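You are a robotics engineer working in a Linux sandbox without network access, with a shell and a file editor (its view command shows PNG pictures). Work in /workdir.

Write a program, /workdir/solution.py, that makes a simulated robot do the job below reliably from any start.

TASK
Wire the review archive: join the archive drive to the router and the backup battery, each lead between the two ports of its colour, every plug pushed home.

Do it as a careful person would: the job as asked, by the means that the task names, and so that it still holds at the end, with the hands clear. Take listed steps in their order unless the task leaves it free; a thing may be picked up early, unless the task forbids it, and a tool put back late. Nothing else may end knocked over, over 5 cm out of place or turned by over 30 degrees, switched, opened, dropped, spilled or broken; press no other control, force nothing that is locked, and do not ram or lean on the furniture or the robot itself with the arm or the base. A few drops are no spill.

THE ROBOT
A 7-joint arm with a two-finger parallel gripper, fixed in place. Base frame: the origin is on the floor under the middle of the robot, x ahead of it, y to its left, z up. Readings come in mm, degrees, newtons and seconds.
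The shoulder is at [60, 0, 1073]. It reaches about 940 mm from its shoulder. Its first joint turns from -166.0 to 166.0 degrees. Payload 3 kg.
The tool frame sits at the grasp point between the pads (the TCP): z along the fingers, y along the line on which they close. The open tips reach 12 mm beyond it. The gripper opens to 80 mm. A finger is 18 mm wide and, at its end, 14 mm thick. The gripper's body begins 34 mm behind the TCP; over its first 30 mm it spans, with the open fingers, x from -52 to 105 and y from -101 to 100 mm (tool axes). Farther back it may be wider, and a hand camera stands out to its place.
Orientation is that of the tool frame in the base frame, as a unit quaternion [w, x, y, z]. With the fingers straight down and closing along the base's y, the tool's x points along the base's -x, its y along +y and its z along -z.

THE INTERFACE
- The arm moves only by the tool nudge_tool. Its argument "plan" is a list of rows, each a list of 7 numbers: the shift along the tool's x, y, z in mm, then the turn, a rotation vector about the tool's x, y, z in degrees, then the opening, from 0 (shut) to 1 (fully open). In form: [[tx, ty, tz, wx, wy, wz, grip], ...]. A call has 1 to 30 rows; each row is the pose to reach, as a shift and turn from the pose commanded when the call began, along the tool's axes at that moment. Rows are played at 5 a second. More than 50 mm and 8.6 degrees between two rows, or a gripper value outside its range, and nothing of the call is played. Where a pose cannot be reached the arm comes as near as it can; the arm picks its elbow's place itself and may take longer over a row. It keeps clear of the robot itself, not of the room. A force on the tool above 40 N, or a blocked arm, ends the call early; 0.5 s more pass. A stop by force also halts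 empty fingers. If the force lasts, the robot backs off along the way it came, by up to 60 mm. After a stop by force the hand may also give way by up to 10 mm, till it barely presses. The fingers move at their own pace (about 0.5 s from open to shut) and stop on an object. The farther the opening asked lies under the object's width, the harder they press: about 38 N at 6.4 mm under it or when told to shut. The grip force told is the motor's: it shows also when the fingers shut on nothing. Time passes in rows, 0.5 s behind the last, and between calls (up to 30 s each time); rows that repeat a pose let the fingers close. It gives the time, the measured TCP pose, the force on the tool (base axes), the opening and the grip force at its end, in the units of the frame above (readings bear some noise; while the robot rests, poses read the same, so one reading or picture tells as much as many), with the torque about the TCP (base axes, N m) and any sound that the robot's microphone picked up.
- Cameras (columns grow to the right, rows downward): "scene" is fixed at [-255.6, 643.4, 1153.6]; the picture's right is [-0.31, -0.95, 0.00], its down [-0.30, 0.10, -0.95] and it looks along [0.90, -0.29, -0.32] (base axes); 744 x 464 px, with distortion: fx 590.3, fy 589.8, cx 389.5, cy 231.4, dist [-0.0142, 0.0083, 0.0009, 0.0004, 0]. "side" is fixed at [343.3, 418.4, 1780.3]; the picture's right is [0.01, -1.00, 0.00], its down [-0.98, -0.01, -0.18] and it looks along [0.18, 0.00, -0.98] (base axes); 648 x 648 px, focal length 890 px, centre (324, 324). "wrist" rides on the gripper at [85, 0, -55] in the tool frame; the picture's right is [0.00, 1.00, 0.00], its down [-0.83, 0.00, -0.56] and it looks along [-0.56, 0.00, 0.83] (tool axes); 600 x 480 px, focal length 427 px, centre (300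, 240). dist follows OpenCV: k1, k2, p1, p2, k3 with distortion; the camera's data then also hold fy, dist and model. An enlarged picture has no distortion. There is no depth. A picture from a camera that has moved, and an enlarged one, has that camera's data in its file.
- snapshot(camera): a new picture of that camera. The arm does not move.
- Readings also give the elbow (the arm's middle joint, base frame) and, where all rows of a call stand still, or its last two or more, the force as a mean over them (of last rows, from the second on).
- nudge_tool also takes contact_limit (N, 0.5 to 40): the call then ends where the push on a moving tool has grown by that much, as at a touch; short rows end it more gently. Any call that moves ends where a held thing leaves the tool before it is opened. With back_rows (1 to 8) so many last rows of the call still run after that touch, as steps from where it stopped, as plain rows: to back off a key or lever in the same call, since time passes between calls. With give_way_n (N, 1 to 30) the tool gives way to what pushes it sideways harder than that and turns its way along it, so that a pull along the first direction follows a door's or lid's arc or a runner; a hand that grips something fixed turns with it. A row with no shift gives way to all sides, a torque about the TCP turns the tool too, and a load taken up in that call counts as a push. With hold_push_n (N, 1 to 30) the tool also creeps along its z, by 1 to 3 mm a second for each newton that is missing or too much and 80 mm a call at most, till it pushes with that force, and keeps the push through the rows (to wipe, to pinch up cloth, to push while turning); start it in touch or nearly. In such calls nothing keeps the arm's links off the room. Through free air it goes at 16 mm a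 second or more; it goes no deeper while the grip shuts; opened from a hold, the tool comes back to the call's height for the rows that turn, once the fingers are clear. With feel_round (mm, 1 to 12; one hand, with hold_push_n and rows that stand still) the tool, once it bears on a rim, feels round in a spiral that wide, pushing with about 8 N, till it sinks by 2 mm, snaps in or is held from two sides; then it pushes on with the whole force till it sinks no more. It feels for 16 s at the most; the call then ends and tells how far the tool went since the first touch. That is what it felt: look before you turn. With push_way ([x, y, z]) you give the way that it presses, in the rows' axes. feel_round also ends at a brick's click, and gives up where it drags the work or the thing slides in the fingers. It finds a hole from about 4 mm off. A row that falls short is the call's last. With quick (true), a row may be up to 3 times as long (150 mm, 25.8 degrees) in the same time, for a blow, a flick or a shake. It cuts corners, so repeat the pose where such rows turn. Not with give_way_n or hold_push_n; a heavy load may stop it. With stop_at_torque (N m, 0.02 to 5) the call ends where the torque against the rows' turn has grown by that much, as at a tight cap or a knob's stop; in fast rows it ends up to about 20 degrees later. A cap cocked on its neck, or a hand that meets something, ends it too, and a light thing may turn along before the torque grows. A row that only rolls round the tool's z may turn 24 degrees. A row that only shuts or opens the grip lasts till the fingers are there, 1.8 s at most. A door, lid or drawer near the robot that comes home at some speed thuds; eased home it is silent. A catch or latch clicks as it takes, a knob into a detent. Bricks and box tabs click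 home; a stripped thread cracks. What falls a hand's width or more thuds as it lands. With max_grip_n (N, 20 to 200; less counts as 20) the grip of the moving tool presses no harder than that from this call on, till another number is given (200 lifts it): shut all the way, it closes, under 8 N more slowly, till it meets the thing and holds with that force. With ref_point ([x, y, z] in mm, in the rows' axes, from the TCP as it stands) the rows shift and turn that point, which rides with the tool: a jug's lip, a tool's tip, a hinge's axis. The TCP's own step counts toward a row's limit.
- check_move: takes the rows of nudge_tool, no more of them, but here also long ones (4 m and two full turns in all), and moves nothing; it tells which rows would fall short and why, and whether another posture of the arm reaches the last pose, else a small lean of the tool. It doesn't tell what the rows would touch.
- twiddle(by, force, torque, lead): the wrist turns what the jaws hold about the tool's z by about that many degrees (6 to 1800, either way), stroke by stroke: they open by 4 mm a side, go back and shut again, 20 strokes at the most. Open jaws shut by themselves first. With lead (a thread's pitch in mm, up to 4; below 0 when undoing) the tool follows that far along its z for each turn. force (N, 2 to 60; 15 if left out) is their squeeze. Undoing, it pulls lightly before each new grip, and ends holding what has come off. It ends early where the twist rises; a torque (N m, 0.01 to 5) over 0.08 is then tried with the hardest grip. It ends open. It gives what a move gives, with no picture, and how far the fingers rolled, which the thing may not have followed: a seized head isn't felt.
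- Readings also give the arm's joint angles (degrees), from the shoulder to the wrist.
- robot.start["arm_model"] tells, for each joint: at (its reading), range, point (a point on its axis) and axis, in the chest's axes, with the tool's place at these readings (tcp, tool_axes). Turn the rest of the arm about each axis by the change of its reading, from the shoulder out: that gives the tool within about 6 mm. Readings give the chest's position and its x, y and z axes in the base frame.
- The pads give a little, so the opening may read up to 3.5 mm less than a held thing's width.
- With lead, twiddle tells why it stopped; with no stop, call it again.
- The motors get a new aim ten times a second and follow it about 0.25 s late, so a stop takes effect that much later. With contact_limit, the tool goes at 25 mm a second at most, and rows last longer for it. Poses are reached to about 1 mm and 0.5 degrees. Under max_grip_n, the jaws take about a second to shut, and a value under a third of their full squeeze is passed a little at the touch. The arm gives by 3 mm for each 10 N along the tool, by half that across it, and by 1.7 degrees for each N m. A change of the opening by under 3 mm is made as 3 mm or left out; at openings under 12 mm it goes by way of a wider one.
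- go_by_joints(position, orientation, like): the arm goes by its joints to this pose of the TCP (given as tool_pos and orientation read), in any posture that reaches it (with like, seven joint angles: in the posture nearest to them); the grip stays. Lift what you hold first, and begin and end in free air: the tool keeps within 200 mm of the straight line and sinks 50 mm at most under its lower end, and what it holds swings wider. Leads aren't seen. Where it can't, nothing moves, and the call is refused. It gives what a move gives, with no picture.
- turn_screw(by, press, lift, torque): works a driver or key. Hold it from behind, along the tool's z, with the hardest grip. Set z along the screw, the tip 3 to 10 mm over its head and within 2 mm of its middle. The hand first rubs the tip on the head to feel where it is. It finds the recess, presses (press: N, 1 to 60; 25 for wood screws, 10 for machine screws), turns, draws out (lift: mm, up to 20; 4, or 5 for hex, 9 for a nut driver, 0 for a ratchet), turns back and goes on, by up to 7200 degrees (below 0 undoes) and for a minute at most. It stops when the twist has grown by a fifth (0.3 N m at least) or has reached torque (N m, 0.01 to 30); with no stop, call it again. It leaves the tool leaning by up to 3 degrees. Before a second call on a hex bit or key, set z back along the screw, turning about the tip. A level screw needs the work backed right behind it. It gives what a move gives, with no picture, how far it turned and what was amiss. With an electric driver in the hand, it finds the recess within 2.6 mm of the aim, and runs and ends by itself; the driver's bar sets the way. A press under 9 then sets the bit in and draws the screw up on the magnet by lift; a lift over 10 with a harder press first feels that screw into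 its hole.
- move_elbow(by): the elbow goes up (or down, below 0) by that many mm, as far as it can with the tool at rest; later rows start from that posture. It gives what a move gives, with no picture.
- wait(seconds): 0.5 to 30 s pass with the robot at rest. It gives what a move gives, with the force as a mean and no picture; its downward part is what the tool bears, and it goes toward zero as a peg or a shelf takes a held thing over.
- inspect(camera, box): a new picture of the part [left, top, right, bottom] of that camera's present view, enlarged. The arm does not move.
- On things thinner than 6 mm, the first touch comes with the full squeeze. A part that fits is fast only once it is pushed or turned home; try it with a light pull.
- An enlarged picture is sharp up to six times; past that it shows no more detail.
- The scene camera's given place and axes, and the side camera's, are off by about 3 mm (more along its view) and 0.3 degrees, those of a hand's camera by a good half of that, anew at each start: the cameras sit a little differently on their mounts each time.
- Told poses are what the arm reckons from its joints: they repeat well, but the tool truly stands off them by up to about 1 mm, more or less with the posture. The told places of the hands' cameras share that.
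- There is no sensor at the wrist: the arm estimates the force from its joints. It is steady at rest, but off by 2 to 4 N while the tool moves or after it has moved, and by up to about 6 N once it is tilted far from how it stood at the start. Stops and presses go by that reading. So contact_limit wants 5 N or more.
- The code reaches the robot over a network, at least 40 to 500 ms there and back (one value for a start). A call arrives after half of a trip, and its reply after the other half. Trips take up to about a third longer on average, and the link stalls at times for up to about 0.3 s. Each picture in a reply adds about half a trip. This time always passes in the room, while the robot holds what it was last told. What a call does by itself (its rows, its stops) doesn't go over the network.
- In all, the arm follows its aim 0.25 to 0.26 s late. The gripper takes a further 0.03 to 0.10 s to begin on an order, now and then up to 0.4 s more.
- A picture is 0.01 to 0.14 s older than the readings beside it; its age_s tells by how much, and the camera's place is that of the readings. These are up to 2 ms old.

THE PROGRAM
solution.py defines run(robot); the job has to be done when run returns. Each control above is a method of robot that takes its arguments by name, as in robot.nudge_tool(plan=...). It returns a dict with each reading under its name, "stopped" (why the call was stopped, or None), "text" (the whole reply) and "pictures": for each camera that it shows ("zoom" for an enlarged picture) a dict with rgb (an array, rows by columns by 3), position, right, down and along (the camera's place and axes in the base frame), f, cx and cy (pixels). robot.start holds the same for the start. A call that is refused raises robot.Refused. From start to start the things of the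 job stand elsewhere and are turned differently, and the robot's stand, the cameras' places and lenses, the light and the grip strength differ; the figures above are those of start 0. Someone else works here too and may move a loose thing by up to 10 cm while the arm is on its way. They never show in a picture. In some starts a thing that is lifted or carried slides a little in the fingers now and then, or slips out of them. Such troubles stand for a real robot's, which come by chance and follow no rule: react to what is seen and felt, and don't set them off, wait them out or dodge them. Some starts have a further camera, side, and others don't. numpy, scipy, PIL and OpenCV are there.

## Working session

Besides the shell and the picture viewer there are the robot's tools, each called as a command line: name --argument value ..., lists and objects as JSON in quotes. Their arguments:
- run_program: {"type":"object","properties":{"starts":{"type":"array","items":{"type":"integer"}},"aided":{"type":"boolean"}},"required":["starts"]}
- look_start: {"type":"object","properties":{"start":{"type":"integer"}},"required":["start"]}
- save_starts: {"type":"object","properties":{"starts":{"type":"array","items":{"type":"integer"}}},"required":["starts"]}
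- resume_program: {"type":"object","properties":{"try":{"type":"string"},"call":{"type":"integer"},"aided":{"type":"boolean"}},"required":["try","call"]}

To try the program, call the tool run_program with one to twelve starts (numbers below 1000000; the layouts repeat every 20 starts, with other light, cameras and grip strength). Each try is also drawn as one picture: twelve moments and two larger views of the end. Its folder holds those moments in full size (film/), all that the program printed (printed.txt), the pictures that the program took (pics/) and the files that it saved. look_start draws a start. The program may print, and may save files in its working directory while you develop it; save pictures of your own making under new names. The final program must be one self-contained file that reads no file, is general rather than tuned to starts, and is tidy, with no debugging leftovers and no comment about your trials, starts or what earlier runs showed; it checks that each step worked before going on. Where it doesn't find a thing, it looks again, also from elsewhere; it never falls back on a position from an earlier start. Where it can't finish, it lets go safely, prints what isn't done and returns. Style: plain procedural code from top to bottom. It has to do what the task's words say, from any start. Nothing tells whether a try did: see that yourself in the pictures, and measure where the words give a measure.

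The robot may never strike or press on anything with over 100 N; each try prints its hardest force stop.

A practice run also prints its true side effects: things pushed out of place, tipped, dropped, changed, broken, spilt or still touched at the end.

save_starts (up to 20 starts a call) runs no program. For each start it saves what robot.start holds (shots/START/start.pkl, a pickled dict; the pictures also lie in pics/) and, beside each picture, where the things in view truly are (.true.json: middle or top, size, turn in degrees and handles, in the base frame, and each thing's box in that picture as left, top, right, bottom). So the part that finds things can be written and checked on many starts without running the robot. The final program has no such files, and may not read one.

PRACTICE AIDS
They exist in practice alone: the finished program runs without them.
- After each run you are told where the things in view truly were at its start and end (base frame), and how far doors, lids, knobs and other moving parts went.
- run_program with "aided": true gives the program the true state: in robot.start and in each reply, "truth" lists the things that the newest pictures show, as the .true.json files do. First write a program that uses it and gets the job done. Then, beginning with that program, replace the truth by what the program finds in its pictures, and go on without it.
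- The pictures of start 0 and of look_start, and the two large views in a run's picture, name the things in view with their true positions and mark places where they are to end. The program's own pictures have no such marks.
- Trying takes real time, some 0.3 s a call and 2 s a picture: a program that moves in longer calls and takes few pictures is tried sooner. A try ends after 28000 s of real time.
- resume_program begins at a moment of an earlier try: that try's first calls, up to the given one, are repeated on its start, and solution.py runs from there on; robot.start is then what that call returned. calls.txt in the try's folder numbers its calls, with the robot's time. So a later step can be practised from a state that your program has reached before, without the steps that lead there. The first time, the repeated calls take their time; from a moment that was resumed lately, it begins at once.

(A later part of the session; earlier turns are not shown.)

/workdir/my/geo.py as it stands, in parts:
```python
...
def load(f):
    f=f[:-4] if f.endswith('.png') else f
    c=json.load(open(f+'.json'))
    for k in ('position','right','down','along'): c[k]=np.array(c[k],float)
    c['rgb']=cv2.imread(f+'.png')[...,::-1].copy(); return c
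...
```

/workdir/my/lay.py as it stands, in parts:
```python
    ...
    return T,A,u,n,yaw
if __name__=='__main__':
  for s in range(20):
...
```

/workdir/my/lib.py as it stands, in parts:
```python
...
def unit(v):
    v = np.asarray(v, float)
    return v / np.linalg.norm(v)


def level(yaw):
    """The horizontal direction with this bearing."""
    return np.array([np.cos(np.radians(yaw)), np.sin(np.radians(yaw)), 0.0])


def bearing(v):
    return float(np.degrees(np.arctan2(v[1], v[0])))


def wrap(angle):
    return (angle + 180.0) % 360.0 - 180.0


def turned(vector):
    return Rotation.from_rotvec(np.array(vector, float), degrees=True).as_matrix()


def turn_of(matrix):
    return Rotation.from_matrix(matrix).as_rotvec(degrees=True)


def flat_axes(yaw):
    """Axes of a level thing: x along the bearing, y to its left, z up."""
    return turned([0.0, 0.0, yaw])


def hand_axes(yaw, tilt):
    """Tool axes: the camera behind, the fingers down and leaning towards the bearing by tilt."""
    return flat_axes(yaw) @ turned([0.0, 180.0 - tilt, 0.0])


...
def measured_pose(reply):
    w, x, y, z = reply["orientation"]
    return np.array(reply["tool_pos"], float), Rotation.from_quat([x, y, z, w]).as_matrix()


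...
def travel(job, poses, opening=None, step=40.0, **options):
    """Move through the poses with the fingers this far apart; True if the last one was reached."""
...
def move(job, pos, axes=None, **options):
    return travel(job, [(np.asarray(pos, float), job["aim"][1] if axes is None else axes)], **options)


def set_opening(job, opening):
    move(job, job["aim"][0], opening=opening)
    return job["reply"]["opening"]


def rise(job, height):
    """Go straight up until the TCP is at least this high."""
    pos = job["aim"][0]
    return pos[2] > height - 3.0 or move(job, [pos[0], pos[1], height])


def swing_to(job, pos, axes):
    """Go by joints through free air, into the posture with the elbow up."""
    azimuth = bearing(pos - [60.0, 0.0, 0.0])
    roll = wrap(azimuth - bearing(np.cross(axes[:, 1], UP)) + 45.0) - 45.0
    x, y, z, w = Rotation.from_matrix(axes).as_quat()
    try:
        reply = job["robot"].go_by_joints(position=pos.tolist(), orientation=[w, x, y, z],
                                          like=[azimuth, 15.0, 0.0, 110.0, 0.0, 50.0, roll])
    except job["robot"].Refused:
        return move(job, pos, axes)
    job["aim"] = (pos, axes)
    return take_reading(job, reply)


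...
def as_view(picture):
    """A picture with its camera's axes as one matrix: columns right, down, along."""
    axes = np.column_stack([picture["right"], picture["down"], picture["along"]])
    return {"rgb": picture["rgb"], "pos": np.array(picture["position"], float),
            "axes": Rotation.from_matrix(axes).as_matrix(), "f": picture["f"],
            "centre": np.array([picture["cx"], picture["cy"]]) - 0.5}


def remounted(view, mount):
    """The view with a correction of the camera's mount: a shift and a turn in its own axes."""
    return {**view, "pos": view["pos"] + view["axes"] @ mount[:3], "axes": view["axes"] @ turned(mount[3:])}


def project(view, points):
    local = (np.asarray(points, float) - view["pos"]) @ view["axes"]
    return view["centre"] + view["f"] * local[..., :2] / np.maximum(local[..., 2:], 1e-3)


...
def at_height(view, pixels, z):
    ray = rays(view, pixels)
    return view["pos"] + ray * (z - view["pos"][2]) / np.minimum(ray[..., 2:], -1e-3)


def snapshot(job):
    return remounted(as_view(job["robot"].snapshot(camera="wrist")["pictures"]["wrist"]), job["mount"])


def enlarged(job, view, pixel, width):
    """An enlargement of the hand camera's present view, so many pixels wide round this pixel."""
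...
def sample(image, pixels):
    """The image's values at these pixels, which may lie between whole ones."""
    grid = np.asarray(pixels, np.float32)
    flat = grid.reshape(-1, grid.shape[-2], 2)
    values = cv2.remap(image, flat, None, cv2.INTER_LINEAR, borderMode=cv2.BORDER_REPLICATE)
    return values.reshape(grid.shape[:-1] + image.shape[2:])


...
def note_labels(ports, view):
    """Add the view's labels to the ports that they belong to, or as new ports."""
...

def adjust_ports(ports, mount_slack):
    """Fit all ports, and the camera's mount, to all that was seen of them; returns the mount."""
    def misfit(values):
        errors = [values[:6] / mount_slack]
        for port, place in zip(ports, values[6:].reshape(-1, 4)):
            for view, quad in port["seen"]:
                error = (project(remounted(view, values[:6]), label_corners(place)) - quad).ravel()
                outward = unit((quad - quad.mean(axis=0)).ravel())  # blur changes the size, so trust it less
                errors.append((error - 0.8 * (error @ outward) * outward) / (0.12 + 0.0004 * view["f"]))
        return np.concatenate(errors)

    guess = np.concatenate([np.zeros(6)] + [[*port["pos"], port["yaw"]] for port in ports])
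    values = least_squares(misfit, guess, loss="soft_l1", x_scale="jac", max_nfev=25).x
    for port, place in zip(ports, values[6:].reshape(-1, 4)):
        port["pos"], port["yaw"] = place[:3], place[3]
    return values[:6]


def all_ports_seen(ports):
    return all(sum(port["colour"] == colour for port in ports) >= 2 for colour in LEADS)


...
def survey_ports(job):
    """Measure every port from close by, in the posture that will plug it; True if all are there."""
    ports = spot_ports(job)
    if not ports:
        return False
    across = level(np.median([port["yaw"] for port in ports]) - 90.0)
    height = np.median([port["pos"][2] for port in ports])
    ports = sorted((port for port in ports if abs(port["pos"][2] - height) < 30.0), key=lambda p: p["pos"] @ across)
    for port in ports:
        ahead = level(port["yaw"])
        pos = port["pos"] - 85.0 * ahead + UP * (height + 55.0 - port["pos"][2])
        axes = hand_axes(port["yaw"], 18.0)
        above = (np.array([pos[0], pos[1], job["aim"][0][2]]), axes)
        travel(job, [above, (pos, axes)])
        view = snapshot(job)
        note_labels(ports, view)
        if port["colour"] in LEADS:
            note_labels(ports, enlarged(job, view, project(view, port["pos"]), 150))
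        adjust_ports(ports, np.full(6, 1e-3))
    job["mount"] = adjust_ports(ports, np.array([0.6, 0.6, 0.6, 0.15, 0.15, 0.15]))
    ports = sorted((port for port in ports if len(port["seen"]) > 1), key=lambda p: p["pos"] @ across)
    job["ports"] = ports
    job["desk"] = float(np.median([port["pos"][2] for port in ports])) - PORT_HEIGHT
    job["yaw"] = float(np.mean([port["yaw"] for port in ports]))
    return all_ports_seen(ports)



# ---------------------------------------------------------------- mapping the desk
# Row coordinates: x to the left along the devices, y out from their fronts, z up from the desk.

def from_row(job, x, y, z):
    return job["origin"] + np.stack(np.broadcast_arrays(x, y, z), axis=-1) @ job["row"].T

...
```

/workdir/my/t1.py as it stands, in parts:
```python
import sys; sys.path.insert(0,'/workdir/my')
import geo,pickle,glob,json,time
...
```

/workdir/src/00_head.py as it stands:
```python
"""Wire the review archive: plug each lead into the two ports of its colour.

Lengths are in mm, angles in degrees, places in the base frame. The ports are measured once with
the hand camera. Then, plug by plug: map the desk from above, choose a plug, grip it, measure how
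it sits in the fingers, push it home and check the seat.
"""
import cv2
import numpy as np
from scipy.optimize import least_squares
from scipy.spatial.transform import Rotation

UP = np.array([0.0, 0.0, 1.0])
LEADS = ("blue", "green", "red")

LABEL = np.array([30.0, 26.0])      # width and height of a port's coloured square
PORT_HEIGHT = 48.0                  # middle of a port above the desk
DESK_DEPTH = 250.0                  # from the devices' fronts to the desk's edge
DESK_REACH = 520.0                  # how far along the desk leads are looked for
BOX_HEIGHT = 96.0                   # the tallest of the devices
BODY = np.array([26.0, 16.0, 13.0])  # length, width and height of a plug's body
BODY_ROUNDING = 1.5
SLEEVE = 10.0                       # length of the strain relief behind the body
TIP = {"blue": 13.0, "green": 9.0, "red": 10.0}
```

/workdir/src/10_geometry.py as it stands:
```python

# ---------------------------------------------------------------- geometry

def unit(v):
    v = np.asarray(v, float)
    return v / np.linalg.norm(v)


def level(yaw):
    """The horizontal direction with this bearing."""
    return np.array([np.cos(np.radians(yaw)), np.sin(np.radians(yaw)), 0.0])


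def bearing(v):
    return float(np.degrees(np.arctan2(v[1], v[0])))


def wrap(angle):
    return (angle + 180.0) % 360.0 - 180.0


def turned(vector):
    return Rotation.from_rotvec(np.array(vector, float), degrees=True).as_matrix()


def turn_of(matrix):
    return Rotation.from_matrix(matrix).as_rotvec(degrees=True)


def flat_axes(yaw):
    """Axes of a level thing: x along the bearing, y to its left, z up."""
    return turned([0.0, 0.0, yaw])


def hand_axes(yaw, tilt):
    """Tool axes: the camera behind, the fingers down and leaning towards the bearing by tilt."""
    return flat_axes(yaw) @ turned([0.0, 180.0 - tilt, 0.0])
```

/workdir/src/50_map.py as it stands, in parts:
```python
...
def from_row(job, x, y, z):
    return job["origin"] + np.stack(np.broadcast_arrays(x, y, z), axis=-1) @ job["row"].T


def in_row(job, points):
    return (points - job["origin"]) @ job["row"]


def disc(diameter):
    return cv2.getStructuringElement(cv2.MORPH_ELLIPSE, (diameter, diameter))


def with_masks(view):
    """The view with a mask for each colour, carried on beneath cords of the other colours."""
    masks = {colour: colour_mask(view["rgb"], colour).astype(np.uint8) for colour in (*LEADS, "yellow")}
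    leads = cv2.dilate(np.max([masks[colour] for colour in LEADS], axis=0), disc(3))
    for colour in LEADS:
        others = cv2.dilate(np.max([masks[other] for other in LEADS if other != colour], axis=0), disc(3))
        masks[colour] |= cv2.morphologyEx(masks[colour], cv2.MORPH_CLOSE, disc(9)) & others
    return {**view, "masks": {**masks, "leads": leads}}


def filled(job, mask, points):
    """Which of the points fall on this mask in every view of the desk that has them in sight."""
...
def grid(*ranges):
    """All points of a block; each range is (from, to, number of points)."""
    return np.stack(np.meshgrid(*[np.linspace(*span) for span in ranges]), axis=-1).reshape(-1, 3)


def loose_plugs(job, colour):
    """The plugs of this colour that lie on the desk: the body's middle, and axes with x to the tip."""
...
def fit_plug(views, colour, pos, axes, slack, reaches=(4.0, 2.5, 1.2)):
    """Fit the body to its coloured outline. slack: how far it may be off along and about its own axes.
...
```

```bash
cd /workdir; cat > src/55_survey.py <<'E'


# ---------------------------------------------------------------- the state of the desk

def cord_points(job):
    """Points along the leads, by colour: each coloured pixel at the height where the views agree best."""
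    heights = np.arange(2.0, 66.0, 3.0)
    frame = np.float32([[0, 0], [400, 0], [400, 300], [0, 300]])
    images = [np.dstack([view["masks"][colour] for colour in LEADS]).astype(np.float32) for view in job["views"]]
    found = {colour: [] for colour in LEADS}
    for view, image in zip(job["views"], images):
        rows, columns, kinds = np.nonzero(image * (np.indices(image.shape[:2]).sum(axis=0) % 2)[..., None])
        overlaps = []
        for height in heights:
            places = at_height(view, frame, job["desk"] + height)
            warps = [cv2.warpPerspective(picture, cv2.getPerspectiveTransform(
                np.float32(project(other, places)), frame), image.shape[1::-1], borderValue=(0.5, 0.5, 0.5))
                for other, picture in zip(job["views"], images) if other is not view]
            overlaps.append(cv2.blur(image * sum(warps), (11, 11))[rows, columns, kinds] * (1.0 - 0.002 * height))
        height = heights[np.argmax(overlaps, axis=0)]
        height[height < 7.0] = CORD / 2
        points = at_height(view, np.column_stack([columns, rows]), job["desk"] + height[:, None])
        x, y, _ = in_row(job, points).T
        wanted = (np.abs(x) < DESK_REACH) & (y > 8.0) & (y < DESK_DEPTH + 60.0)
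        for kind, colour in enumerate(LEADS):
            mine = points[wanted & (kinds == kind)]
            found[colour].append(mine[filled(job, colour + " wide", mine)])
    return {colour: np.concatenate(parts) for colour, parts in found.items()}


def plug_points(plug):
    """Points that fill a plug's body and tip."""
    half = BODY / 2
    points = grid((-half[0], half[0] + TIP[plug["colour"]], 14), (-half[1], half[1], 6), (-half[2], half[2], 5))
    return plug["pos"] + points @ plug["axes"].T


def seated_plug(port, gap=0.0):
    """The plug as it sits in the port, with this gap between its body and the device."""
    axes = flat_axes(port["yaw"])
    return {"colour": port["colour"], "pos": port["pos"] - (BODY[0] / 2 + gap) * axes[:, 0], "axes": axes}


def plug_in_port(job, port):
    """The plug that sticks in the port, with its gap, or None."""
    plug = seated_plug(port, 3.0)
    if filled(job, port["colour"], plug["pos"] + grid((-9, -3, 4), (-5, 5, 5), (0, 0, 1)) @ plug["axes"].T).mean() < 0.6:
        return None
    pos, _, _ = fit_plug(in_sight(job["views"], plug["pos"]), port["colour"], plug["pos"], plug["axes"],
                         np.array([5.0, 0.5, 0.5, 0.5, 0.5, 0.5]), reaches=(5.0, 3.0, 2.0))
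    gap = (port["pos"] - pos) @ plug["axes"][:, 0] - BODY[0] / 2
    return {**seated_plug(port, gap), "gap": gap}


def in_sight(views, point):
    return [view for view in views
            if (np.abs(project(view, point) - view["centre"]) < np.array(view["rgb"].shape[1::-1]) / 2 - 20).all()]


def firm_points(job):
    """Points on all that the hand must keep off: the devices, their brackets, seated plugs and ornaments."""
    places = in_row(job, np.array([port["pos"] for port in job["ports"]]))[:, 0]
    span = (places.min() - 40.0, places.max() + 40.0, int(np.ptp(places) / 5.0) + 16)
    devices = np.concatenate([grid(span, (0, 0, 1), (0, BOX_HEIGHT, 20)), grid(span, (-60, 0, 8), (BOX_HEIGHT,) * 2 + (1,)),
                              grid(span, (0, 20, 4), (7, 7, 1))])
    space = from_row(job, *grid((-DESK_REACH, DESK_REACH, 150), (-40, DESK_DEPTH, 42), (8, 120, 15)).T)
    seated = [plug_points(port["plug"]) for port in job["ports"] if port.get("plug")]
    return np.concatenate([from_row(job, *devices.T), space[filled(job, "yellow", space)], *seated])


def map_desk(job, shift=0.0):
    """Look at the desk from three places above it, and note plugs, cords and obstacles."""
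    rise(job, job["desk"] + 240.0)
    side = np.sign(in_row(job, job["aim"][0])[0] + 0.5)
    job["views"] = []
    for x, y, tilt in ((170.0 * side, 220.0, -15.0), (0.0, 420.0, 6.0), (-170.0 * side, 220.0, -15.0)):
        axes = hand_axes(job["yaw"], tilt)
        swing_to(job, from_row(job, x + shift, y + abs(shift) / 2, 470.0) - axes @ CAMERA, axes)
        job["views"].append(with_masks(snapshot(job)))
    read_map(job)


def read_map(job):
    for port in job["ports"]:
        port["plug"] = plug_in_port(job, port) if port["colour"] in LEADS else None
    job["plugs"] = [plug for colour in LEADS for plug in loose_plugs(job, colour)[:len(empty_ports(job, colour))]]
    job["cords"] = cord_points(job)
    job["firm"] = firm_points(job)


def empty_ports(job, colour):
    return [port for port in job["ports"] if port["colour"] == colour and not port["plug"]]


def feel_desk(job):
    """Touch a free spot of the desk, and fit the ports and the camera's mount to its true height."""
    spots = from_row(job, *grid((-200, 200, 21), (110, 210, 11), (0, 0, 1)).T)
    things = np.concatenate(list(job["cords"].values()))
    spot = spots[np.argmax([np.linalg.norm((things - spot)[:, :2], axis=1).min(initial=60.0) for spot in spots])]
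    axes = hand_axes(job["yaw"], 15.0)
    swing_to(job, spot + UP * 250.0, axes)
    move(job, spot + UP * 60.0, opening=4.0)
    clear = move(job, spot + UP * (tip_depth(axes) + 7.0), step=5.0, contact_limit=8.0)
    if clear and not move(job, spot + UP * (tip_depth(axes) - 8.0), step=1.0, contact_limit=6.0):
        settle_ports(job, job["reply"]["tool_pos"][2] - tip_depth(axes))
E
cat > src/60_plan.py <<'E'


# ---------------------------------------------------------------- choosing what to do

def tip_depth(axes):
    """How far the lowest edge of the fingers lies under the TCP."""
    return float(np.abs(axes[2]) @ [9.0, 0.0, 12.0])


def hand_blocks(opening):
    """Fingers with the space between them, then body, plug housing and camera: [low, high] in the tool frame."""
    half = opening / 2
    return np.array([[[-9, -half - 15, -10], [9, half + 15, 12]], [[-10, -half - 26, -34], [10, half + 26, -10]],
                     [[-21, -102, -110], [21, 102, -34]], [[-54, -22, -110], [-21, 22, -44]],
                     [[21, -16, -110], [108, 16, -62]], [[84, -15, -62], [102, 15, -50]]])


def room(points, pos, axes, blocks, lifts=(0.0,)):
    """The least distance between the points and these parts of the hand, also when it is lifted so far."""
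    near = points[np.linalg.norm((points - pos)[:, :2], axis=1) < np.abs(blocks).max() + 60.0]
    local = np.concatenate([(near - pos - UP * lift) @ axes for lift in lifts])[:, None]
    outside = np.maximum(np.maximum(blocks[:, 0] - local, local - blocks[:, 1]), 0.0)
    return float(np.sqrt((outside ** 2).sum(axis=-1).min(initial=1e4)))


def loose_points(job, but=None):
    """Points on the cords and the loose plugs, all but this plug and the first bit of its cord."""
    parts = [plug_points(plug) for plug in job["plugs"] if plug is not but]
    for colour, points in job["cords"].items():
        if but and colour == but["colour"]:
            local = (points - but["pos"]) @ but["axes"]
            points = points[(np.abs(local[:, 0]) > 40.0) | (np.abs(local[:, 1]) > 15.0)]
        parts.append(points)
    return np.concatenate(parts)


def wrist_roll(pos, yaw):
    """About the angle of the last joint, with the hand there and turned to this bearing."""
    return wrap(bearing(pos - SHOULDER) - yaw + 45.0) - 45.0


def in_reach(pos, axes):
    wrist = pos - 215.0 * axes[:, 2]
    return np.linalg.norm(wrist - SHOULDER) < 790.0 and -200.0 < wrist_roll(pos, hand_yaw(axes)) < 112.0


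def grip_pose(plug, grip):
    """The TCP's place and axes for this grip on the plug."""
    ahead = plug["axes"][:, 0]
    axes = hand_axes(bearing(ahead), grip["tilt"])
    return plug["pos"] - grip["back"] * ahead + UP * (tip_depth(axes) + grip["low"] - BODY[2] / 2), axes


def find_grip(job, plug, others, margin=5.0):
    """The best way to take the plug that keeps the hand off all else, or None."""
    for tilt in (15.0, 23.0):
        for low, back, opening in ((2.2, 5.0, 34.0), (2.2, 5.0, 26.0), (5.0, 5.0, 32.0), (5.0, 5.0, 25.0),
                                   (2.2, 9.0, 26.0), (5.0, 9.0, 25.0)):
            grip = {"tilt": tilt, "low": low, "back": back, "opening": opening}
            pos, axes = grip_pose(plug, grip)
            blocks = hand_blocks(opening)
            if not in_reach(pos, axes) or room(job["firm"], pos, axes, blocks) < margin:
                break
            if room(others, pos, axes, blocks[:2], np.arange(0.0, 50.0, 12.0)) > 2.5:
                return grip
    return None


def find_sweep(job, plug):
    """A stroke of the fingertips behind the plug, or behind its cord, that draws it away from the devices."""
    things = loose_points(job)
    blocks = hand_blocks(4.0)
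    cord = job["cords"][plug["colour"]]
    cord = cord[cord[:, 2] < job["desk"] + 4.0]
    distance = np.linalg.norm(cord - plug["pos"], axis=1)
    holds = [(plug["pos"] - 9.0 * plug["axes"][:, 0], 3.0)]
    for reach in np.arange(40.0, 180.0, 15.0):
        if np.any(np.abs(distance - reach) < 3.0):
            holds.append((np.median(cord[np.abs(distance - reach) < 3.0], axis=0), 0.3))
    out = job["row"][:, 1]
    for point, low in holds:
        for tilt in (8.0, 15.0, 21.0, 26.0):
            axes = hand_axes(job["yaw"], tilt)
            for behind in np.arange(10.0, 36.0, 2.0):
                pos = point - behind * out + UP * (job["desk"] + low + tip_depth(axes) - point[2])
                if room(things, pos, axes, blocks[:2], np.arange(0.0, 50.0, 12.0)) > 2.5:
                    if room(job["firm"], pos, axes, blocks) > 4.0 and in_reach(pos, axes):
                        goal = 125.0 if low > 1.0 else 150.0
                        return {"pos": pos, "axes": axes, "stroke": out * max(45.0, goal - in_row(job, pos)[1])}
                    break
    return None


def port_for(job, plug):
    """The left plug goes to the left port."""
    ports = empty_ports(job, plug["colour"])
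    place = in_row(job, plug["pos"])[0]
    return ports[0] if place > np.median(in_row(job, job["cords"][plug["colour"]])[:, 0]) else ports[-1]


def urgency(job, plug):
    """Plugs that another lead will arch over come first, and those near the devices before the others."""
    x, y, _ = in_row(job, plug["pos"])
    covered = False
    for colour in LEADS:
        places = [in_row(job, port["pos"])[0] for port in job["ports"] if port["colour"] == colour]
        if colour != plug["colour"] and empty_ports(job, colour):
            covered |= min(places) - 45.0 < x < max(places) + 45.0 and y < 205.0
    return 300.0 * covered - y - 400.0 * job["failures"][plug["colour"]]
E
cat > src/70_act.py <<'E'


# ---------------------------------------------------------------- handling the plugs

def sweep(job, stroke):
    """Set the fingertips down behind a lead and draw them along the desk; True if nothing stopped them."""
    pos, axes = stroke["pos"], stroke["axes"]
    swing_to(job, pos + UP * 240.0, axes)
    done = (move(job, pos + UP * 115.0, opening=4.0) and move(job, pos + UP * 18.0, step=5.0, contact_limit=8.0)
            and move(job, pos, step=2.0, contact_limit=7.0)
            and move(job, pos + stroke["stroke"], step=5.0, contact_limit=12.0))
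    move(job, job["aim"][0] + (-8.0 * unit(stroke["stroke"]) if done else 0.0) + UP * 4.0)
    return done


def grip_plug(job, plug, grip):
    """Measure the plug from close by and take it; returns its middle and axes in the tool frame, or None."""
    pos, axes = grip_pose(plug, grip)
    swing_to(job, pos + UP * 240.0, axes)
    views = []
    for height, options in ((130.0, {}), (45.0, {"step": 5.0, "contact_limit": 8.0})):
        if not move(job, pos + UP * height, opening=grip["opening"], **options):
            return None
        views.append(snapshot(job))
        middle, frame, share = fit_plug(views, plug["colour"], plug["pos"], plug["axes"],
                                        np.array([4.0, 4.0, 3.0, 10.0, 5.0, 8.0]))
        if share < 0.5:
            return None
    if abs(middle[2] - job["desk"] - BODY[2] / 2) < 1.5:
        middle[2] = job["desk"] + BODY[2] / 2
    pos, axes = grip_pose({"pos": middle, "axes": frame}, grip)
    if not (move(job, pos + UP * 20.0, axes, step=5.0, contact_limit=8.0) and move(job, pos, step=2.0, contact_limit=7.0)):
        return None
    if abs(set_opening(job, 0.0) - HELD_WIDTH) > 1.3:
        set_opening(job, grip["opening"])
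        return None
    return (middle - pos) @ axes * [1.0, 0.0, 1.0], axes.T @ flat_axes(hand_yaw(axes))


def holding(job):
    return abs(job["reply"]["opening"] - HELD_WIDTH) < 1.5


def carry(job, pos, axes):
    """Lift the held plug clear of everything, bring it over, turning the wrist the way it can, and lower it."""
    start, start_axes = job["aim"]
    first, last = (UP * (job["desk"] + 105.0 - place[2]) + place for place in (start, pos))
    yaws = [bearing(place - SHOULDER) - wrist_roll(place, hand_yaw(frame))
            for place, frame in ((start, start_axes), (pos, axes))]
    halfway = turned(UP * (yaws[1] - yaws[0]) / 2) @ start_axes
    return travel(job, [(first, start_axes), ((first + last) / 2, halfway), (last, axes), (pos, axes)], step=18.0)


def measure_held(job, colour, held):
    """How the plug sits between the fingers now, or None if it doesn't show there."""
    pos, axes = measured_pose(job["reply"])
    view = snapshot(job)
    view = enlarged(job, view, project(view, pos + axes @ held[0]), 220)
    middle, frame, share = fit_plug([view], colour, pos + axes @ held[0], axes @ held[1],
                                    np.array([2.0, 1.5, 3.0, 0.5, 4.0, 0.5]), reaches=(4.0, 2.0, 1.0, 0.6))
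    if share < 0.45:
        return None
    frame = axes.T @ frame
    pitch = turn_of(held[1].T @ frame)[1]
    return (middle - pos) @ axes, held[1] @ turned([0.0, pitch, 0.0])


def plugging_pose(port, held, gap):
    """The TCP's place and axes that put the held plug in line with the port, its body this far from it."""
    plug = seated_plug(port, gap)
    axes = plug["axes"] @ held[1].T
    return plug["pos"] - axes @ held[0], axes


def gap_now(job, port, held):
    pos, axes = measured_pose(job["reply"])
    return (port["pos"] - pos - axes @ held[0]) @ level(port["yaw"]) - BODY[0] / 2


def push_home(job, port, held):
    """Push a plug whose tip has entered the port until it snaps in and bears on the device."""
    snapped = False
    for gap in (-1.0, -3.0, -4.5, -6.0):
        move(job, *plugging_pose(port, held, gap), step=1.0, contact_limit=34.0)
        snapped |= "snap" in job["reply"]["text"] or "click" in job["reply"]["text"]
        if snapped and gap < -2.0 or job["reply"]["stopped"]:
            break
    return snapped


def enter_port(job, port, held):
    """Bring the tip into the port with little force; True if it went in."""
    tip = TIP[port["colour"]]
    if not travel(job, [plugging_pose(port, held, gap) for gap in (tip + 25.0, tip + 5.0)], step=5.0, contact_limit=9.0):
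        return False
    move(job, *plugging_pose(port, held, tip - 3.5), step=1.0, contact_limit=7.0)
    return holding(job) and gap_now(job, port, held) < tip - 2.5


def let_go(job):
    """Open the fingers and draw them up and back."""
    set_opening(job, 32.0)
    pos, axes = job["aim"]
    move(job, pos + UP * 35.0 - 12.0 * level(hand_yaw(axes)), step=8.0)


def set_down(job, port, held):
    """Lay the held plug on the desk, out in front of its port."""
    pos, axes = plugging_pose(port, held, 120.0)
    travel(job, [plugging_pose(port, held, 35.0), (pos + UP * 20.0, axes)], step=10.0)
    move(job, pos - UP * (PORT_HEIGHT - BODY[2] / 2 - 5.0), step=3.0, contact_limit=7.0)
    let_go(job)


def connect(job, plug, grip, port):
    """Take the plug and push it home in the port; True if it snapped in."""
    held = grip_plug(job, plug, grip)
    if held is None:
        return False
    pos, axes = plugging_pose(port, held, 52.0)
    carry(job, pos + UP * 21.0, axes)
    for attempt in range(3):
        seen = measure_held(job, plug["colour"], held) if holding(job) else None
        if seen is None:
            break
        held = seen
        if enter_port(job, port, held):
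            snapped = push_home(job, port, held)
            let_go(job)
            return snapped
        pos, axes = plugging_pose(port, held, 52.0)
        travel(job, [plugging_pose(port, held, 35.0), (pos + UP * 21.0, axes)], step=10.0)
    if job["reply"]["opening"] > 2.0:
        set_down(job, port, held)
    return False


# ---------------------------------------------------------------- the job

def work_on_a_plug(job):
    """Connect or free the most urgent plug that can be got at; False if there is none."""
    for plug in sorted(job["plugs"], key=lambda plug: -urgency(job, plug)):
        grip = find_grip(job, plug, loose_points(job, but=plug))
        stroke = None if grip else find_sweep(job, plug)
        if grip or stroke:
            worked = connect(job, plug, grip, port_for(job, plug)) if grip else sweep(job, stroke)
            job["failures"][plug["colour"]] += not worked
            return True
    return False


def run(robot):
    job = {"robot": robot, "aim": measured_pose(robot.start), "reply": robot.start, "grip": 1.0,
           "mount": np.zeros(6), "failures": dict.fromkeys(LEADS, 0)}
    if not survey_ports(job):
        print("Not done: two ports of each colour were not found, so no lead is connected.")
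        return
    set_opening(job, 4.0)
    map_desk(job)
    feel_desk(job)
    for _ in range(18):
        map_desk(job)
        if not any(empty_ports(job, colour) for colour in LEADS) or not work_on_a_plug(job):
            break
    rise(job, job["desk"] + 240.0)
    for colour in LEADS:
        if empty_ports(job, colour):
            print(f"Not done: {len(empty_ports(job, colour))} of the {colour} ports have no plug.")
E
python3 - <<'E'
import re
def sub(f,a,b):
    s=open(f).read(); assert a in s,(f,a); open(f,'w').write(s.replace(a,b))
sub('src/00_head.py','SLEEVE =','HELD_WIDTH = 15.1                   # the opening that is read with a plug in the fingers\nCORD = 4.0\nSLEEVE =')
sub('src/00_head.py','LEADS =','SHOULDER = np.array([60.0, 0.0, 1073.0])\nCAMERA = np.array([85.0, 0.0, -55.0])  # the hand camera in the tool frame\nLEADS =')
open('src/10_geometry.py','a').write('''

def hand_yaw(axes):
    return bearing(np.cross(axes[:, 1], UP))
''')
sub('src/20_arm.py','''    azimuth = bearing(pos - [60.0, 0.0, 0.0])
    roll = wrap(azimuth - bearing(np.cross(axes[:, 1], UP)) + 45.0) - 45.0
''','''    azimuth, roll = bearing(pos - SHOULDER), wrist_roll(pos, hand_yaw(axes))
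''')
sub('src/50_map.py','''    leads = cv2.dilate(np.max([masks[colour] for colour in LEADS], axis=0), disc(3))
''','')
sub('src/50_map.py','''    return {**view, "masks": {**masks, "leads": leads}}''','''        masks[colour + " wide"] = cv2.dilate(masks[colour], disc(7))
    return {**view, "masks": masks}''')
sub('src/40_ports.py','def adjust_ports(ports, mount_slack):','def adjust_ports(ports, mount_slack, height=None):')
sub('src/40_ports.py','''        return np.concatenate(errors)
''','''        if height is not None:
            errors.append((values[8::4] - height) / 0.5)
        return np.concatenate(errors)
''')
s=open('src/40_ports.py').read()
i=s.index('    for port in ports:\n        ahead = level(port["yaw"])')
s=s[:i]+'''    for port in ports:
        for skew in (0.0, -40.0, 40.0) if port is ports[len(ports) // 2] else (0.0,):
            pos = port["pos"] - (85.0 + abs(skew) / 3) * level(port["yaw"] + skew) + UP * (height + 55.0 - port["pos"][2])
            axes = hand_axes(port["yaw"] + skew, 18.0)
            travel(job, [(np.array([pos[0], pos[1], job["aim"][0][2]]), axes), (pos, axes)])
            view = snapshot(job)
            note_labels(ports, view)
            if port["colour"] in LEADS:
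                note_labels(ports, enlarged(job, view, project(view, port["pos"]), 150))
        adjust_ports(ports, np.full(6, 1e-3))
    job["ports"] = sorted((port for port in ports if len(port["seen"]) > 1), key=lambda p: p["pos"] @ across)
    settle_ports(job)
    return all_ports_seen(job["ports"])


def settle_ports(job, desk=None):
    """Fit the ports and the camera's mount, to the desk's height if that is known, and lay out the row."""
    ports = job["ports"]
    slack = np.array([1.5, 1.5, 2.5, 0.2, 0.2, 0.2])
    job["mount"] = adjust_ports(ports, slack, None if desk is None else desk + PORT_HEIGHT)
    middle = np.mean([port["pos"] for port in ports], axis=0)
    job["desk"] = middle[2] - PORT_HEIGHT if desk is None else desk
    job["yaw"] = float(np.mean([port["yaw"] for port in ports]))
    job["origin"], job["row"] = np.array([middle[0], middle[1], job["desk"]]), flat_axes(job["yaw"] + 90.0)
'''
open('src/40_ports.py','w').write(s)
E
cat > src/dev.py <<'E'


# ======== development logging
import pickle as _pk, time as _tm
_G={'n':0}
def _uv(job,p):
    q=in_row(job,np.asarray(p,float)); return '(%d,%d,%.0f)'%(-q[0],q[1],q[2])
def _pl(job,p): return p['colour'][0]+_uv(job,p['pos'])+'%d'%wrap(bearing(p['axes'][:,0])-job['yaw'])
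def _log(*a):
    _G.setdefault('f',open('log.txt','w')); print(*a,file=_G['f'],flush=True)
def _wrap(name,after):
    f=globals()[name]
    def g(*a,**k):
        r=f(*a,**k); after(r,*a,**k); return r
    globals()[name]=g
def _map(r,job):
    _G['n']+=1
    _log('MAP',_G['n'],'t=%.0f'%job['reply']['time'],' '.join(_pl(job,p) for p in job['plugs']),'| in:',' '.join('%s%.1f'%(p['colour'][0],p['plug']['gap']) for p in job['ports'] if p['plug']))
    _pk.dump({k:([{a:b for a,b in p.items() if a!='seen'} for p in v] if k=='ports' else [{a:b for a,b in p.items() if a!='masks'} for p in v] if k=='views' else v) for k,v in job.items() if k not in('robot','reply','firm','cords')},open('map%02d.pkl'%_G['n'],'wb'))
def _read(r,job,reply):
    t=reply['text'];h=[l for l in t.split('\n') if l.startswith('heard') or 'out of reach' in l]
    if reply['stopped'] or h: _log('     !',_uv(job,reply['tool_pos']) if 'origin' in job else '','t=%.0f'%reply['time'],'F',reply['ft_force'],'op',reply['opening'],str(reply['stopped'])[:75],[x[:110] for x in h])
def _held(r): return None if r is None else '%s pitch %.1f'%(r[0].round(1),turn_of(hand_axes(0,0)@r[1])[1])
def _fit(r,views,colour,pos,axes,slack,**k):
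    if slack[0]!=5: _log('     fit',len(views),((r[0]-pos)@axes).round(1),turn_of(axes.T@r[1]).round(1),'%.2f'%r[2])
_wrap('read_map',_map);_wrap('take_reading',_read);_wrap('fit_plug',_fit)
_wrap('settle_ports',lambda r,job,desk=None:_log('mount',job['mount'].round(2),'desk %.1f'%job['desk'],'yaw %.1f'%job['yaw'],'z',[round(p['pos'][2],1) for p in job['ports']],'y',[round(in_row(job,p['pos'])[1],1) for p in job['ports']]))
_wrap('sweep',lambda r,job,s:_log('  SWEEP',_uv(job,s['pos']),'tilt %.0f'%np.degrees(np.arccos(-s['axes'][2,2])),'to',_uv(job,s['pos']+s['stroke']),r))
_wrap('grip_plug',lambda r,job,p,g:_log('  GRIP',_pl(job,p),list(g.values()),'op',job['reply']['opening'],_held(r)))
_wrap('measure_held',lambda r,job,c,h:_log('  HELD',_held(r),'op',job['reply']['opening']))
_wrap('enter_port',lambda r,job,p,h,*a:_log('  ENTER',r,'gap %.1f'%gap_now(job,p,h),'F',job['reply']['ft_force']))
_wrap('push_home',lambda r,job,p,h:_log('  PUSH',r,'gap %.1f'%gap_now(job,p,h),'F %.0f'%np.linalg.norm(job['reply']['ft_force']),'t=%.0f'%job['reply']['time']))
_wrap('set_down',lambda r,job,*a:_log('  SETDOWN'))
np.set_printoptions(precision=2,suppress=True,linewidth=200,legacy='1.25')
E
cat > build.sh <<'E'
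#!/bin/bash
cd /workdir; cat src/[0-9]*.py > my/lib.py; cp my/lib.py solution.py
[ "$1" = final ] || cat src/dev.py >> solution.py
python3 -c "import solution" 
E
chmod +x build.sh; ./build.sh
cat > my/draw.py <<'E'
import sys; sys.path.insert(0,'/workdir/my')
import pickle,glob
from lib import *
def loadjob(f):
    job=pickle.load(open(f,'rb'));job['views']=[with_masks(v) for v in job['views']];read_map(job);return job
def top(job,label='',s=0.9,cloud=False):
    x,y=np.meshgrid(np.arange(480,-480,-1/s),np.arange(-30,300,1/s));P=from_row(job,x,y,4.0)
    ims=[sample(v['rgb'],project(v,P)) for v in job['views']]
    vs=sorted(range(3),key=lambda i:-in_row(job,job['views'][i]['pos'])[0])
    im=np.where((x>0)[...,None],ims[vs[0]],ims[vs[2]])[...,::-1].copy()
    def px(p): q=in_row(job,p);return np.stack([(480-q[...,0])*s,(q[...,1]+30)*s],-1).round().astype(int)
    if cloud:
        im=(im*0.35+160).astype(np.uint8)
        for c,pts in job['cords'].items():
            col=cv2.applyColorMap(np.clip((pts[:,2]-job['desk'])*4.5,0,255).astype(np.uint8)[:,None],cv2.COLORMAP_JET)[:,0]
            for p,k in zip(px(pts),col): cv2.circle(im,tuple(map(int,p)),0,tuple(map(int,k)))
    for p in job['plugs']: cv2.arrowedLine(im,tuple(map(int,px(p['pos']))),tuple(map(int,px(p['pos']+30*p['axes'][:,0]))),(0,0,0),1)
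    cv2.putText(im,label,(5,im.shape[0]-8),0,0.6,(255,0,255),2);return im
def sheet(ims,cols,name):
    while len(ims)%cols: ims.append(ims[0]*0)
    cv2.imwrite(f'/workdir/my/{name}.png',np.vstack([np.hstack(ims[i:i+cols]) for i in range(0,len(ims),cols)]))
if __name__=='__main__':
    cloud='-c' in sys.argv;fs=[a for a in sys.argv[1:] if a!='-c']
    cols=2 if len(fs)<=8 else 3
    sheet([top(loadjob(f) if cloud else pickle.load(open(f,'rb')),f.split('/')[-2]+' '+f[-6:-4],0.9 if cols==2 else 0.66,cloud) for f in fs],cols,'maps')
E
cat > my/t2.py <<'E'
from draw import *
import geo,time
ims=[]
for s in (0,2,3,4,5,9):
    job=pickle.load(open(f'runs/006_start{s}/job.pkl','rb'))
    job['origin']=job['ports'][3]['pos']-UP*48;job['row']=flat_axes(job['yaw']+90);job['failures']=dict.fromkeys(LEADS,0)
    job['views']=[with_masks(remounted(as_view(geo.load(f)),job['mount'])) for f in sorted(glob.glob(f'runs/006_start{s}/pics/*_wrist.png'))[-3:]]
    t=time.time();read_map(job);print(s,time.time()-t,len(job['firm']),[len(v) for v in job['cords'].values()])
    for p in sorted(job['plugs'],key=lambda p:-urgency(job,p)):
        t=time.time();g=find_grip(job,p,loose_points(job,p));w=None if g else find_sweep(job,p)
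        print('  ',p['colour'],in_row(job,p['pos']).round(),g and list(g.values()),w and (in_row(job,w['pos']).round(),np.degrees(np.arccos(-w['axes'][2,2])).round()),round(time.time()-t,1))
    ims.append(top(job,str(s),cloud=True))
sheet(ims,2,'maps')
E
cd /workdir; PYTHONPATH=my python3 my/t2.py
```

```text
Traceback (most recent call last):
  File "/workdir/my/t2.py", line 1, in <module>
    from draw import *
  File "/workdir/my/draw.py", line 3, in <module>
    from lib import *
  File "/workdir/my/lib.py", line 7, in <module>
    import cv2
ModuleNotFoundError: No module named 'cv2'
```

```bash
cd /workdir; echo $PYTHONPATH; python3 my/t2.py
```

```text
0 0.8718864917755127 4175 [2184, 1904, 2635]
   blue [-58. 100.   6.] None (array([-49.,  79.,  16.]), np.float64(8.0)) 0.0
   red [-161.  194.    6.] [15.0, 2.2, 5.0, 34.0] None 0.0
   blue [274.  33.   6.] None (array([162.,  40.,  15.]), np.float64(26.0)) 0.1
   green [ 3. 48.  6.] None (array([-97.,  37.,  15.]), np.float64(26.0)) 0.1
   green [-375.   81.    6.] [15.0, 2.2, 5.0, 34.0] None 0.0
   red [219. 206.   6.] [15.0, 2.2, 5.0, 34.0] None 0.0
2 0.9640998840332031 4266 [1787, 2092, 2551]
   green [119.  56.   6.] None (array([111.,  36.,  18.]), np.float64(26.0)) 0.0
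   blue [-43.  66.   6.] None (array([-35.,  45.,  17.]), np.float64(15.0)) 0.0
   green [-255.  122.    6.] [15.0, 2.2, 5.0, 34.0] None 0.0
   blue [292. 116.   6.] [15.0, 2.2, 5.0, 34.0] None 0.0
   red [-136.  221.    6.] [15.0, 2.2, 5.0, 34.0] None 0.0
   red [243. 234.   6.] [15.0, 2.2, 5.0, 34.0] None 0.0
3 0.896475076675415 4229 [1904, 2172, 2266]
   green [-279.   37.    6.] None (array([-120.,   39.,   15.]), np.float64(21.0)) 0.1
   green [99. 65.  6.] None (array([90., 44., 18.]), np.float64(21.0)) 0.0
   blue [-82.  89.   6.] None (array([-42.,  69.,  15.]), np.float64(21.0)) 0.1
   red [135. 124.   6.] [15.0, 2.2, 5.0, 34.0] None 0.0
   blue [256.  52.   6.] None (array([201.,  43.,  15.]), np.float64(21.0)) 0.0
   red [-237.  194.    6.] [15.0, 2.2, 5.0, 34.0] None 0.0
4 0.8733861446380615 4156 [1885, 2202, 2135]
   green [178.  60.   6.] None (array([169.,  39.,  18.]), np.float64(21.0)) 0.0
   blue [-40.  66.   6.] None (array([-32.,  46.,  17.]), np.float64(15.0)) 0.0
   green [-195.  126.    6.] [15.0, 2.2, 5.0, 34.0] None 0.0
   red [-82. 194.   6.] [15.0, 2.2, 5.0, 34.0] None 0.0
   blue [294.  82.   6.] None (array([285.,  61.,  17.]), np.float64(15.0)) 0.0
   red [296. 228.   6.] [15.0, 2.2, 5.0, 34.0] None 0.0
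5 0.942474365234375 4120 [1723, 1817, 2498]
   blue [-54.  81.   6.] None (array([-45.,  58.,  16.]), np.float64(8.0)) 0.0
   green [107. 152.   6.] [15.0, 5.0, 9.0, 25.0] None 0.0
   green [-270.  181.    6.] [15.0, 2.2, 5.0, 34.0] None 0.0
   red [-54. 186.   6.] [15.0, 5.0, 5.0, 32.0] None 0.0
   blue [275. 162.   6.] [15.0, 2.2, 9.0, 26.0] None 0.0
   red [325. 202.   6.] [15.0, 2.2, 5.0, 34.0] None 0.0
9 0.8073906898498535 4131 [1982, 2205, 2498]
   red [-79.  41.   6.] None (array([-27.,  45.,  15.]), np.float64(21.0)) 0.1
   blue [-196.   82.    6.] None (array([-187.,   61.,   16.]), np.float64(8.0)) 0.0
   green [-272.  116.    6.] [15.0, 2.2, 5.0, 34.0] None 0.0
   blue [143.  96.   6.] None (array([134.,  76.,  16.]), np.float64(8.0)) 0.0
   red [280. 162.   6.] [15.0, 2.2, 5.0, 34.0] None 0.0
   green [ 94. 210.   6.] [15.0, 2.2, 5.0, 34.0] None 0.0
```

View /workdir/my/maps.png

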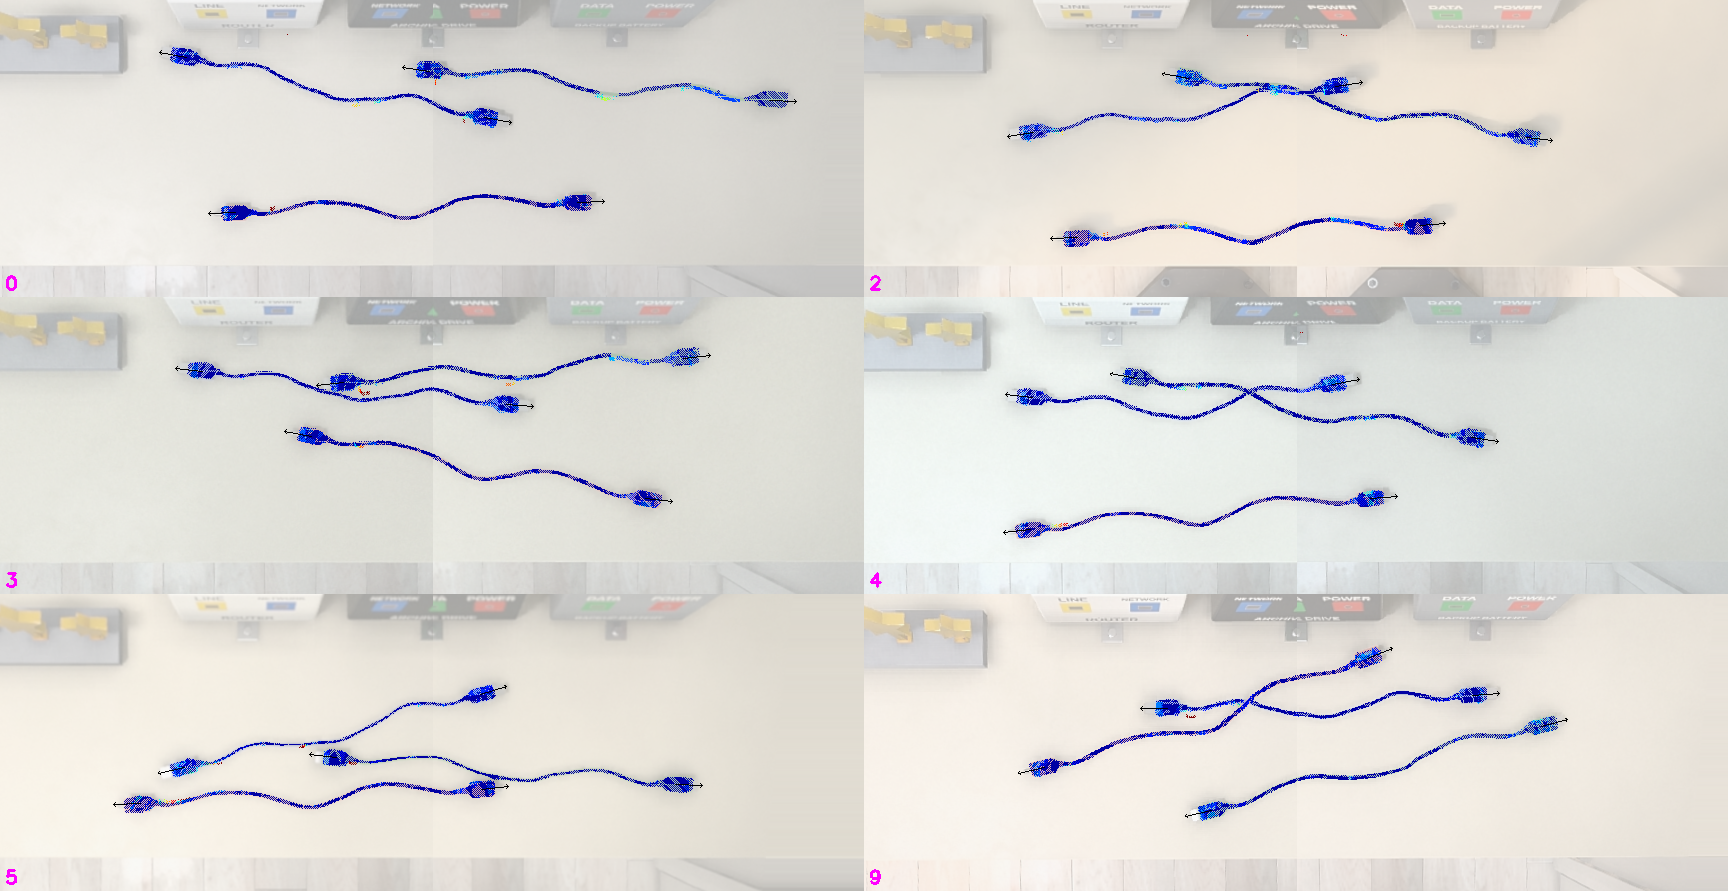

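run_program --starts '[1]'

```text
start 1: the program ran to its end; ended at 491 s after 317 calls; force stops 3, the hardest at 44 N; side effects: ar red lead a on the floor; ar red lead b on the floor; picture: runs/008_start1/film.png
truly, at the start (base frame, mm): blue lead middle [454.0, 488.0, 743.0]; blue plug middle [347.0, 623.0, 746.0], turned 39.0 degrees; blue plug middle [562.0, 353.0, 746.0], turned -141.0 degrees; green lead middle [498.0, 366.0, 743.0]; green plug middle [352.0, 489.0, 746.0], turned 49.0 degrees; green plug middle [641.0, 240.0, 746.0], turned -131.0 degrees; red lead middle [347.0, 388.0, 743.0]; red plug middle [215.0, 526.0, 746.0], turned 43.0 degrees; red plug middle [476.0, 247.0, 746.0], turned -137.0 degrees; medium star middle [292.0, 712.0, 779.0], turned -45.0 degrees; large star middle [248.0, 756.0, 790.0], turned -45.0 degrees
truly, at the end (base frame, mm): blue lead middle [409.0, 470.0, 770.0]; blue plug middle [430.0, 572.0, 788.0], turned -46.0 degrees; blue plug middle [515.0, 501.0, 788.0], turned -45.0 degrees; green lead middle [551.0, 330.0, 764.0]; green plug middle [556.0, 457.0, 788.0], turned -45.0 degrees; green plug middle [677.0, 337.0, 788.0], turned -45.0 degrees; red lead middle [465.0, 285.0, 40.0]; red plug middle [325.0, 210.0, 11.0], turned -157.0 degrees; red plug middle [467.0, 273.0, 8.0], turned 96.0 degrees
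Not done: 2 of the red ports have no plug.
```

```bash
cd /workdir; cat runs/008_start1/log.txt | cut -c1-210; python3 my/draw.py runs/008_start1/map*.pkl
```

```text

```

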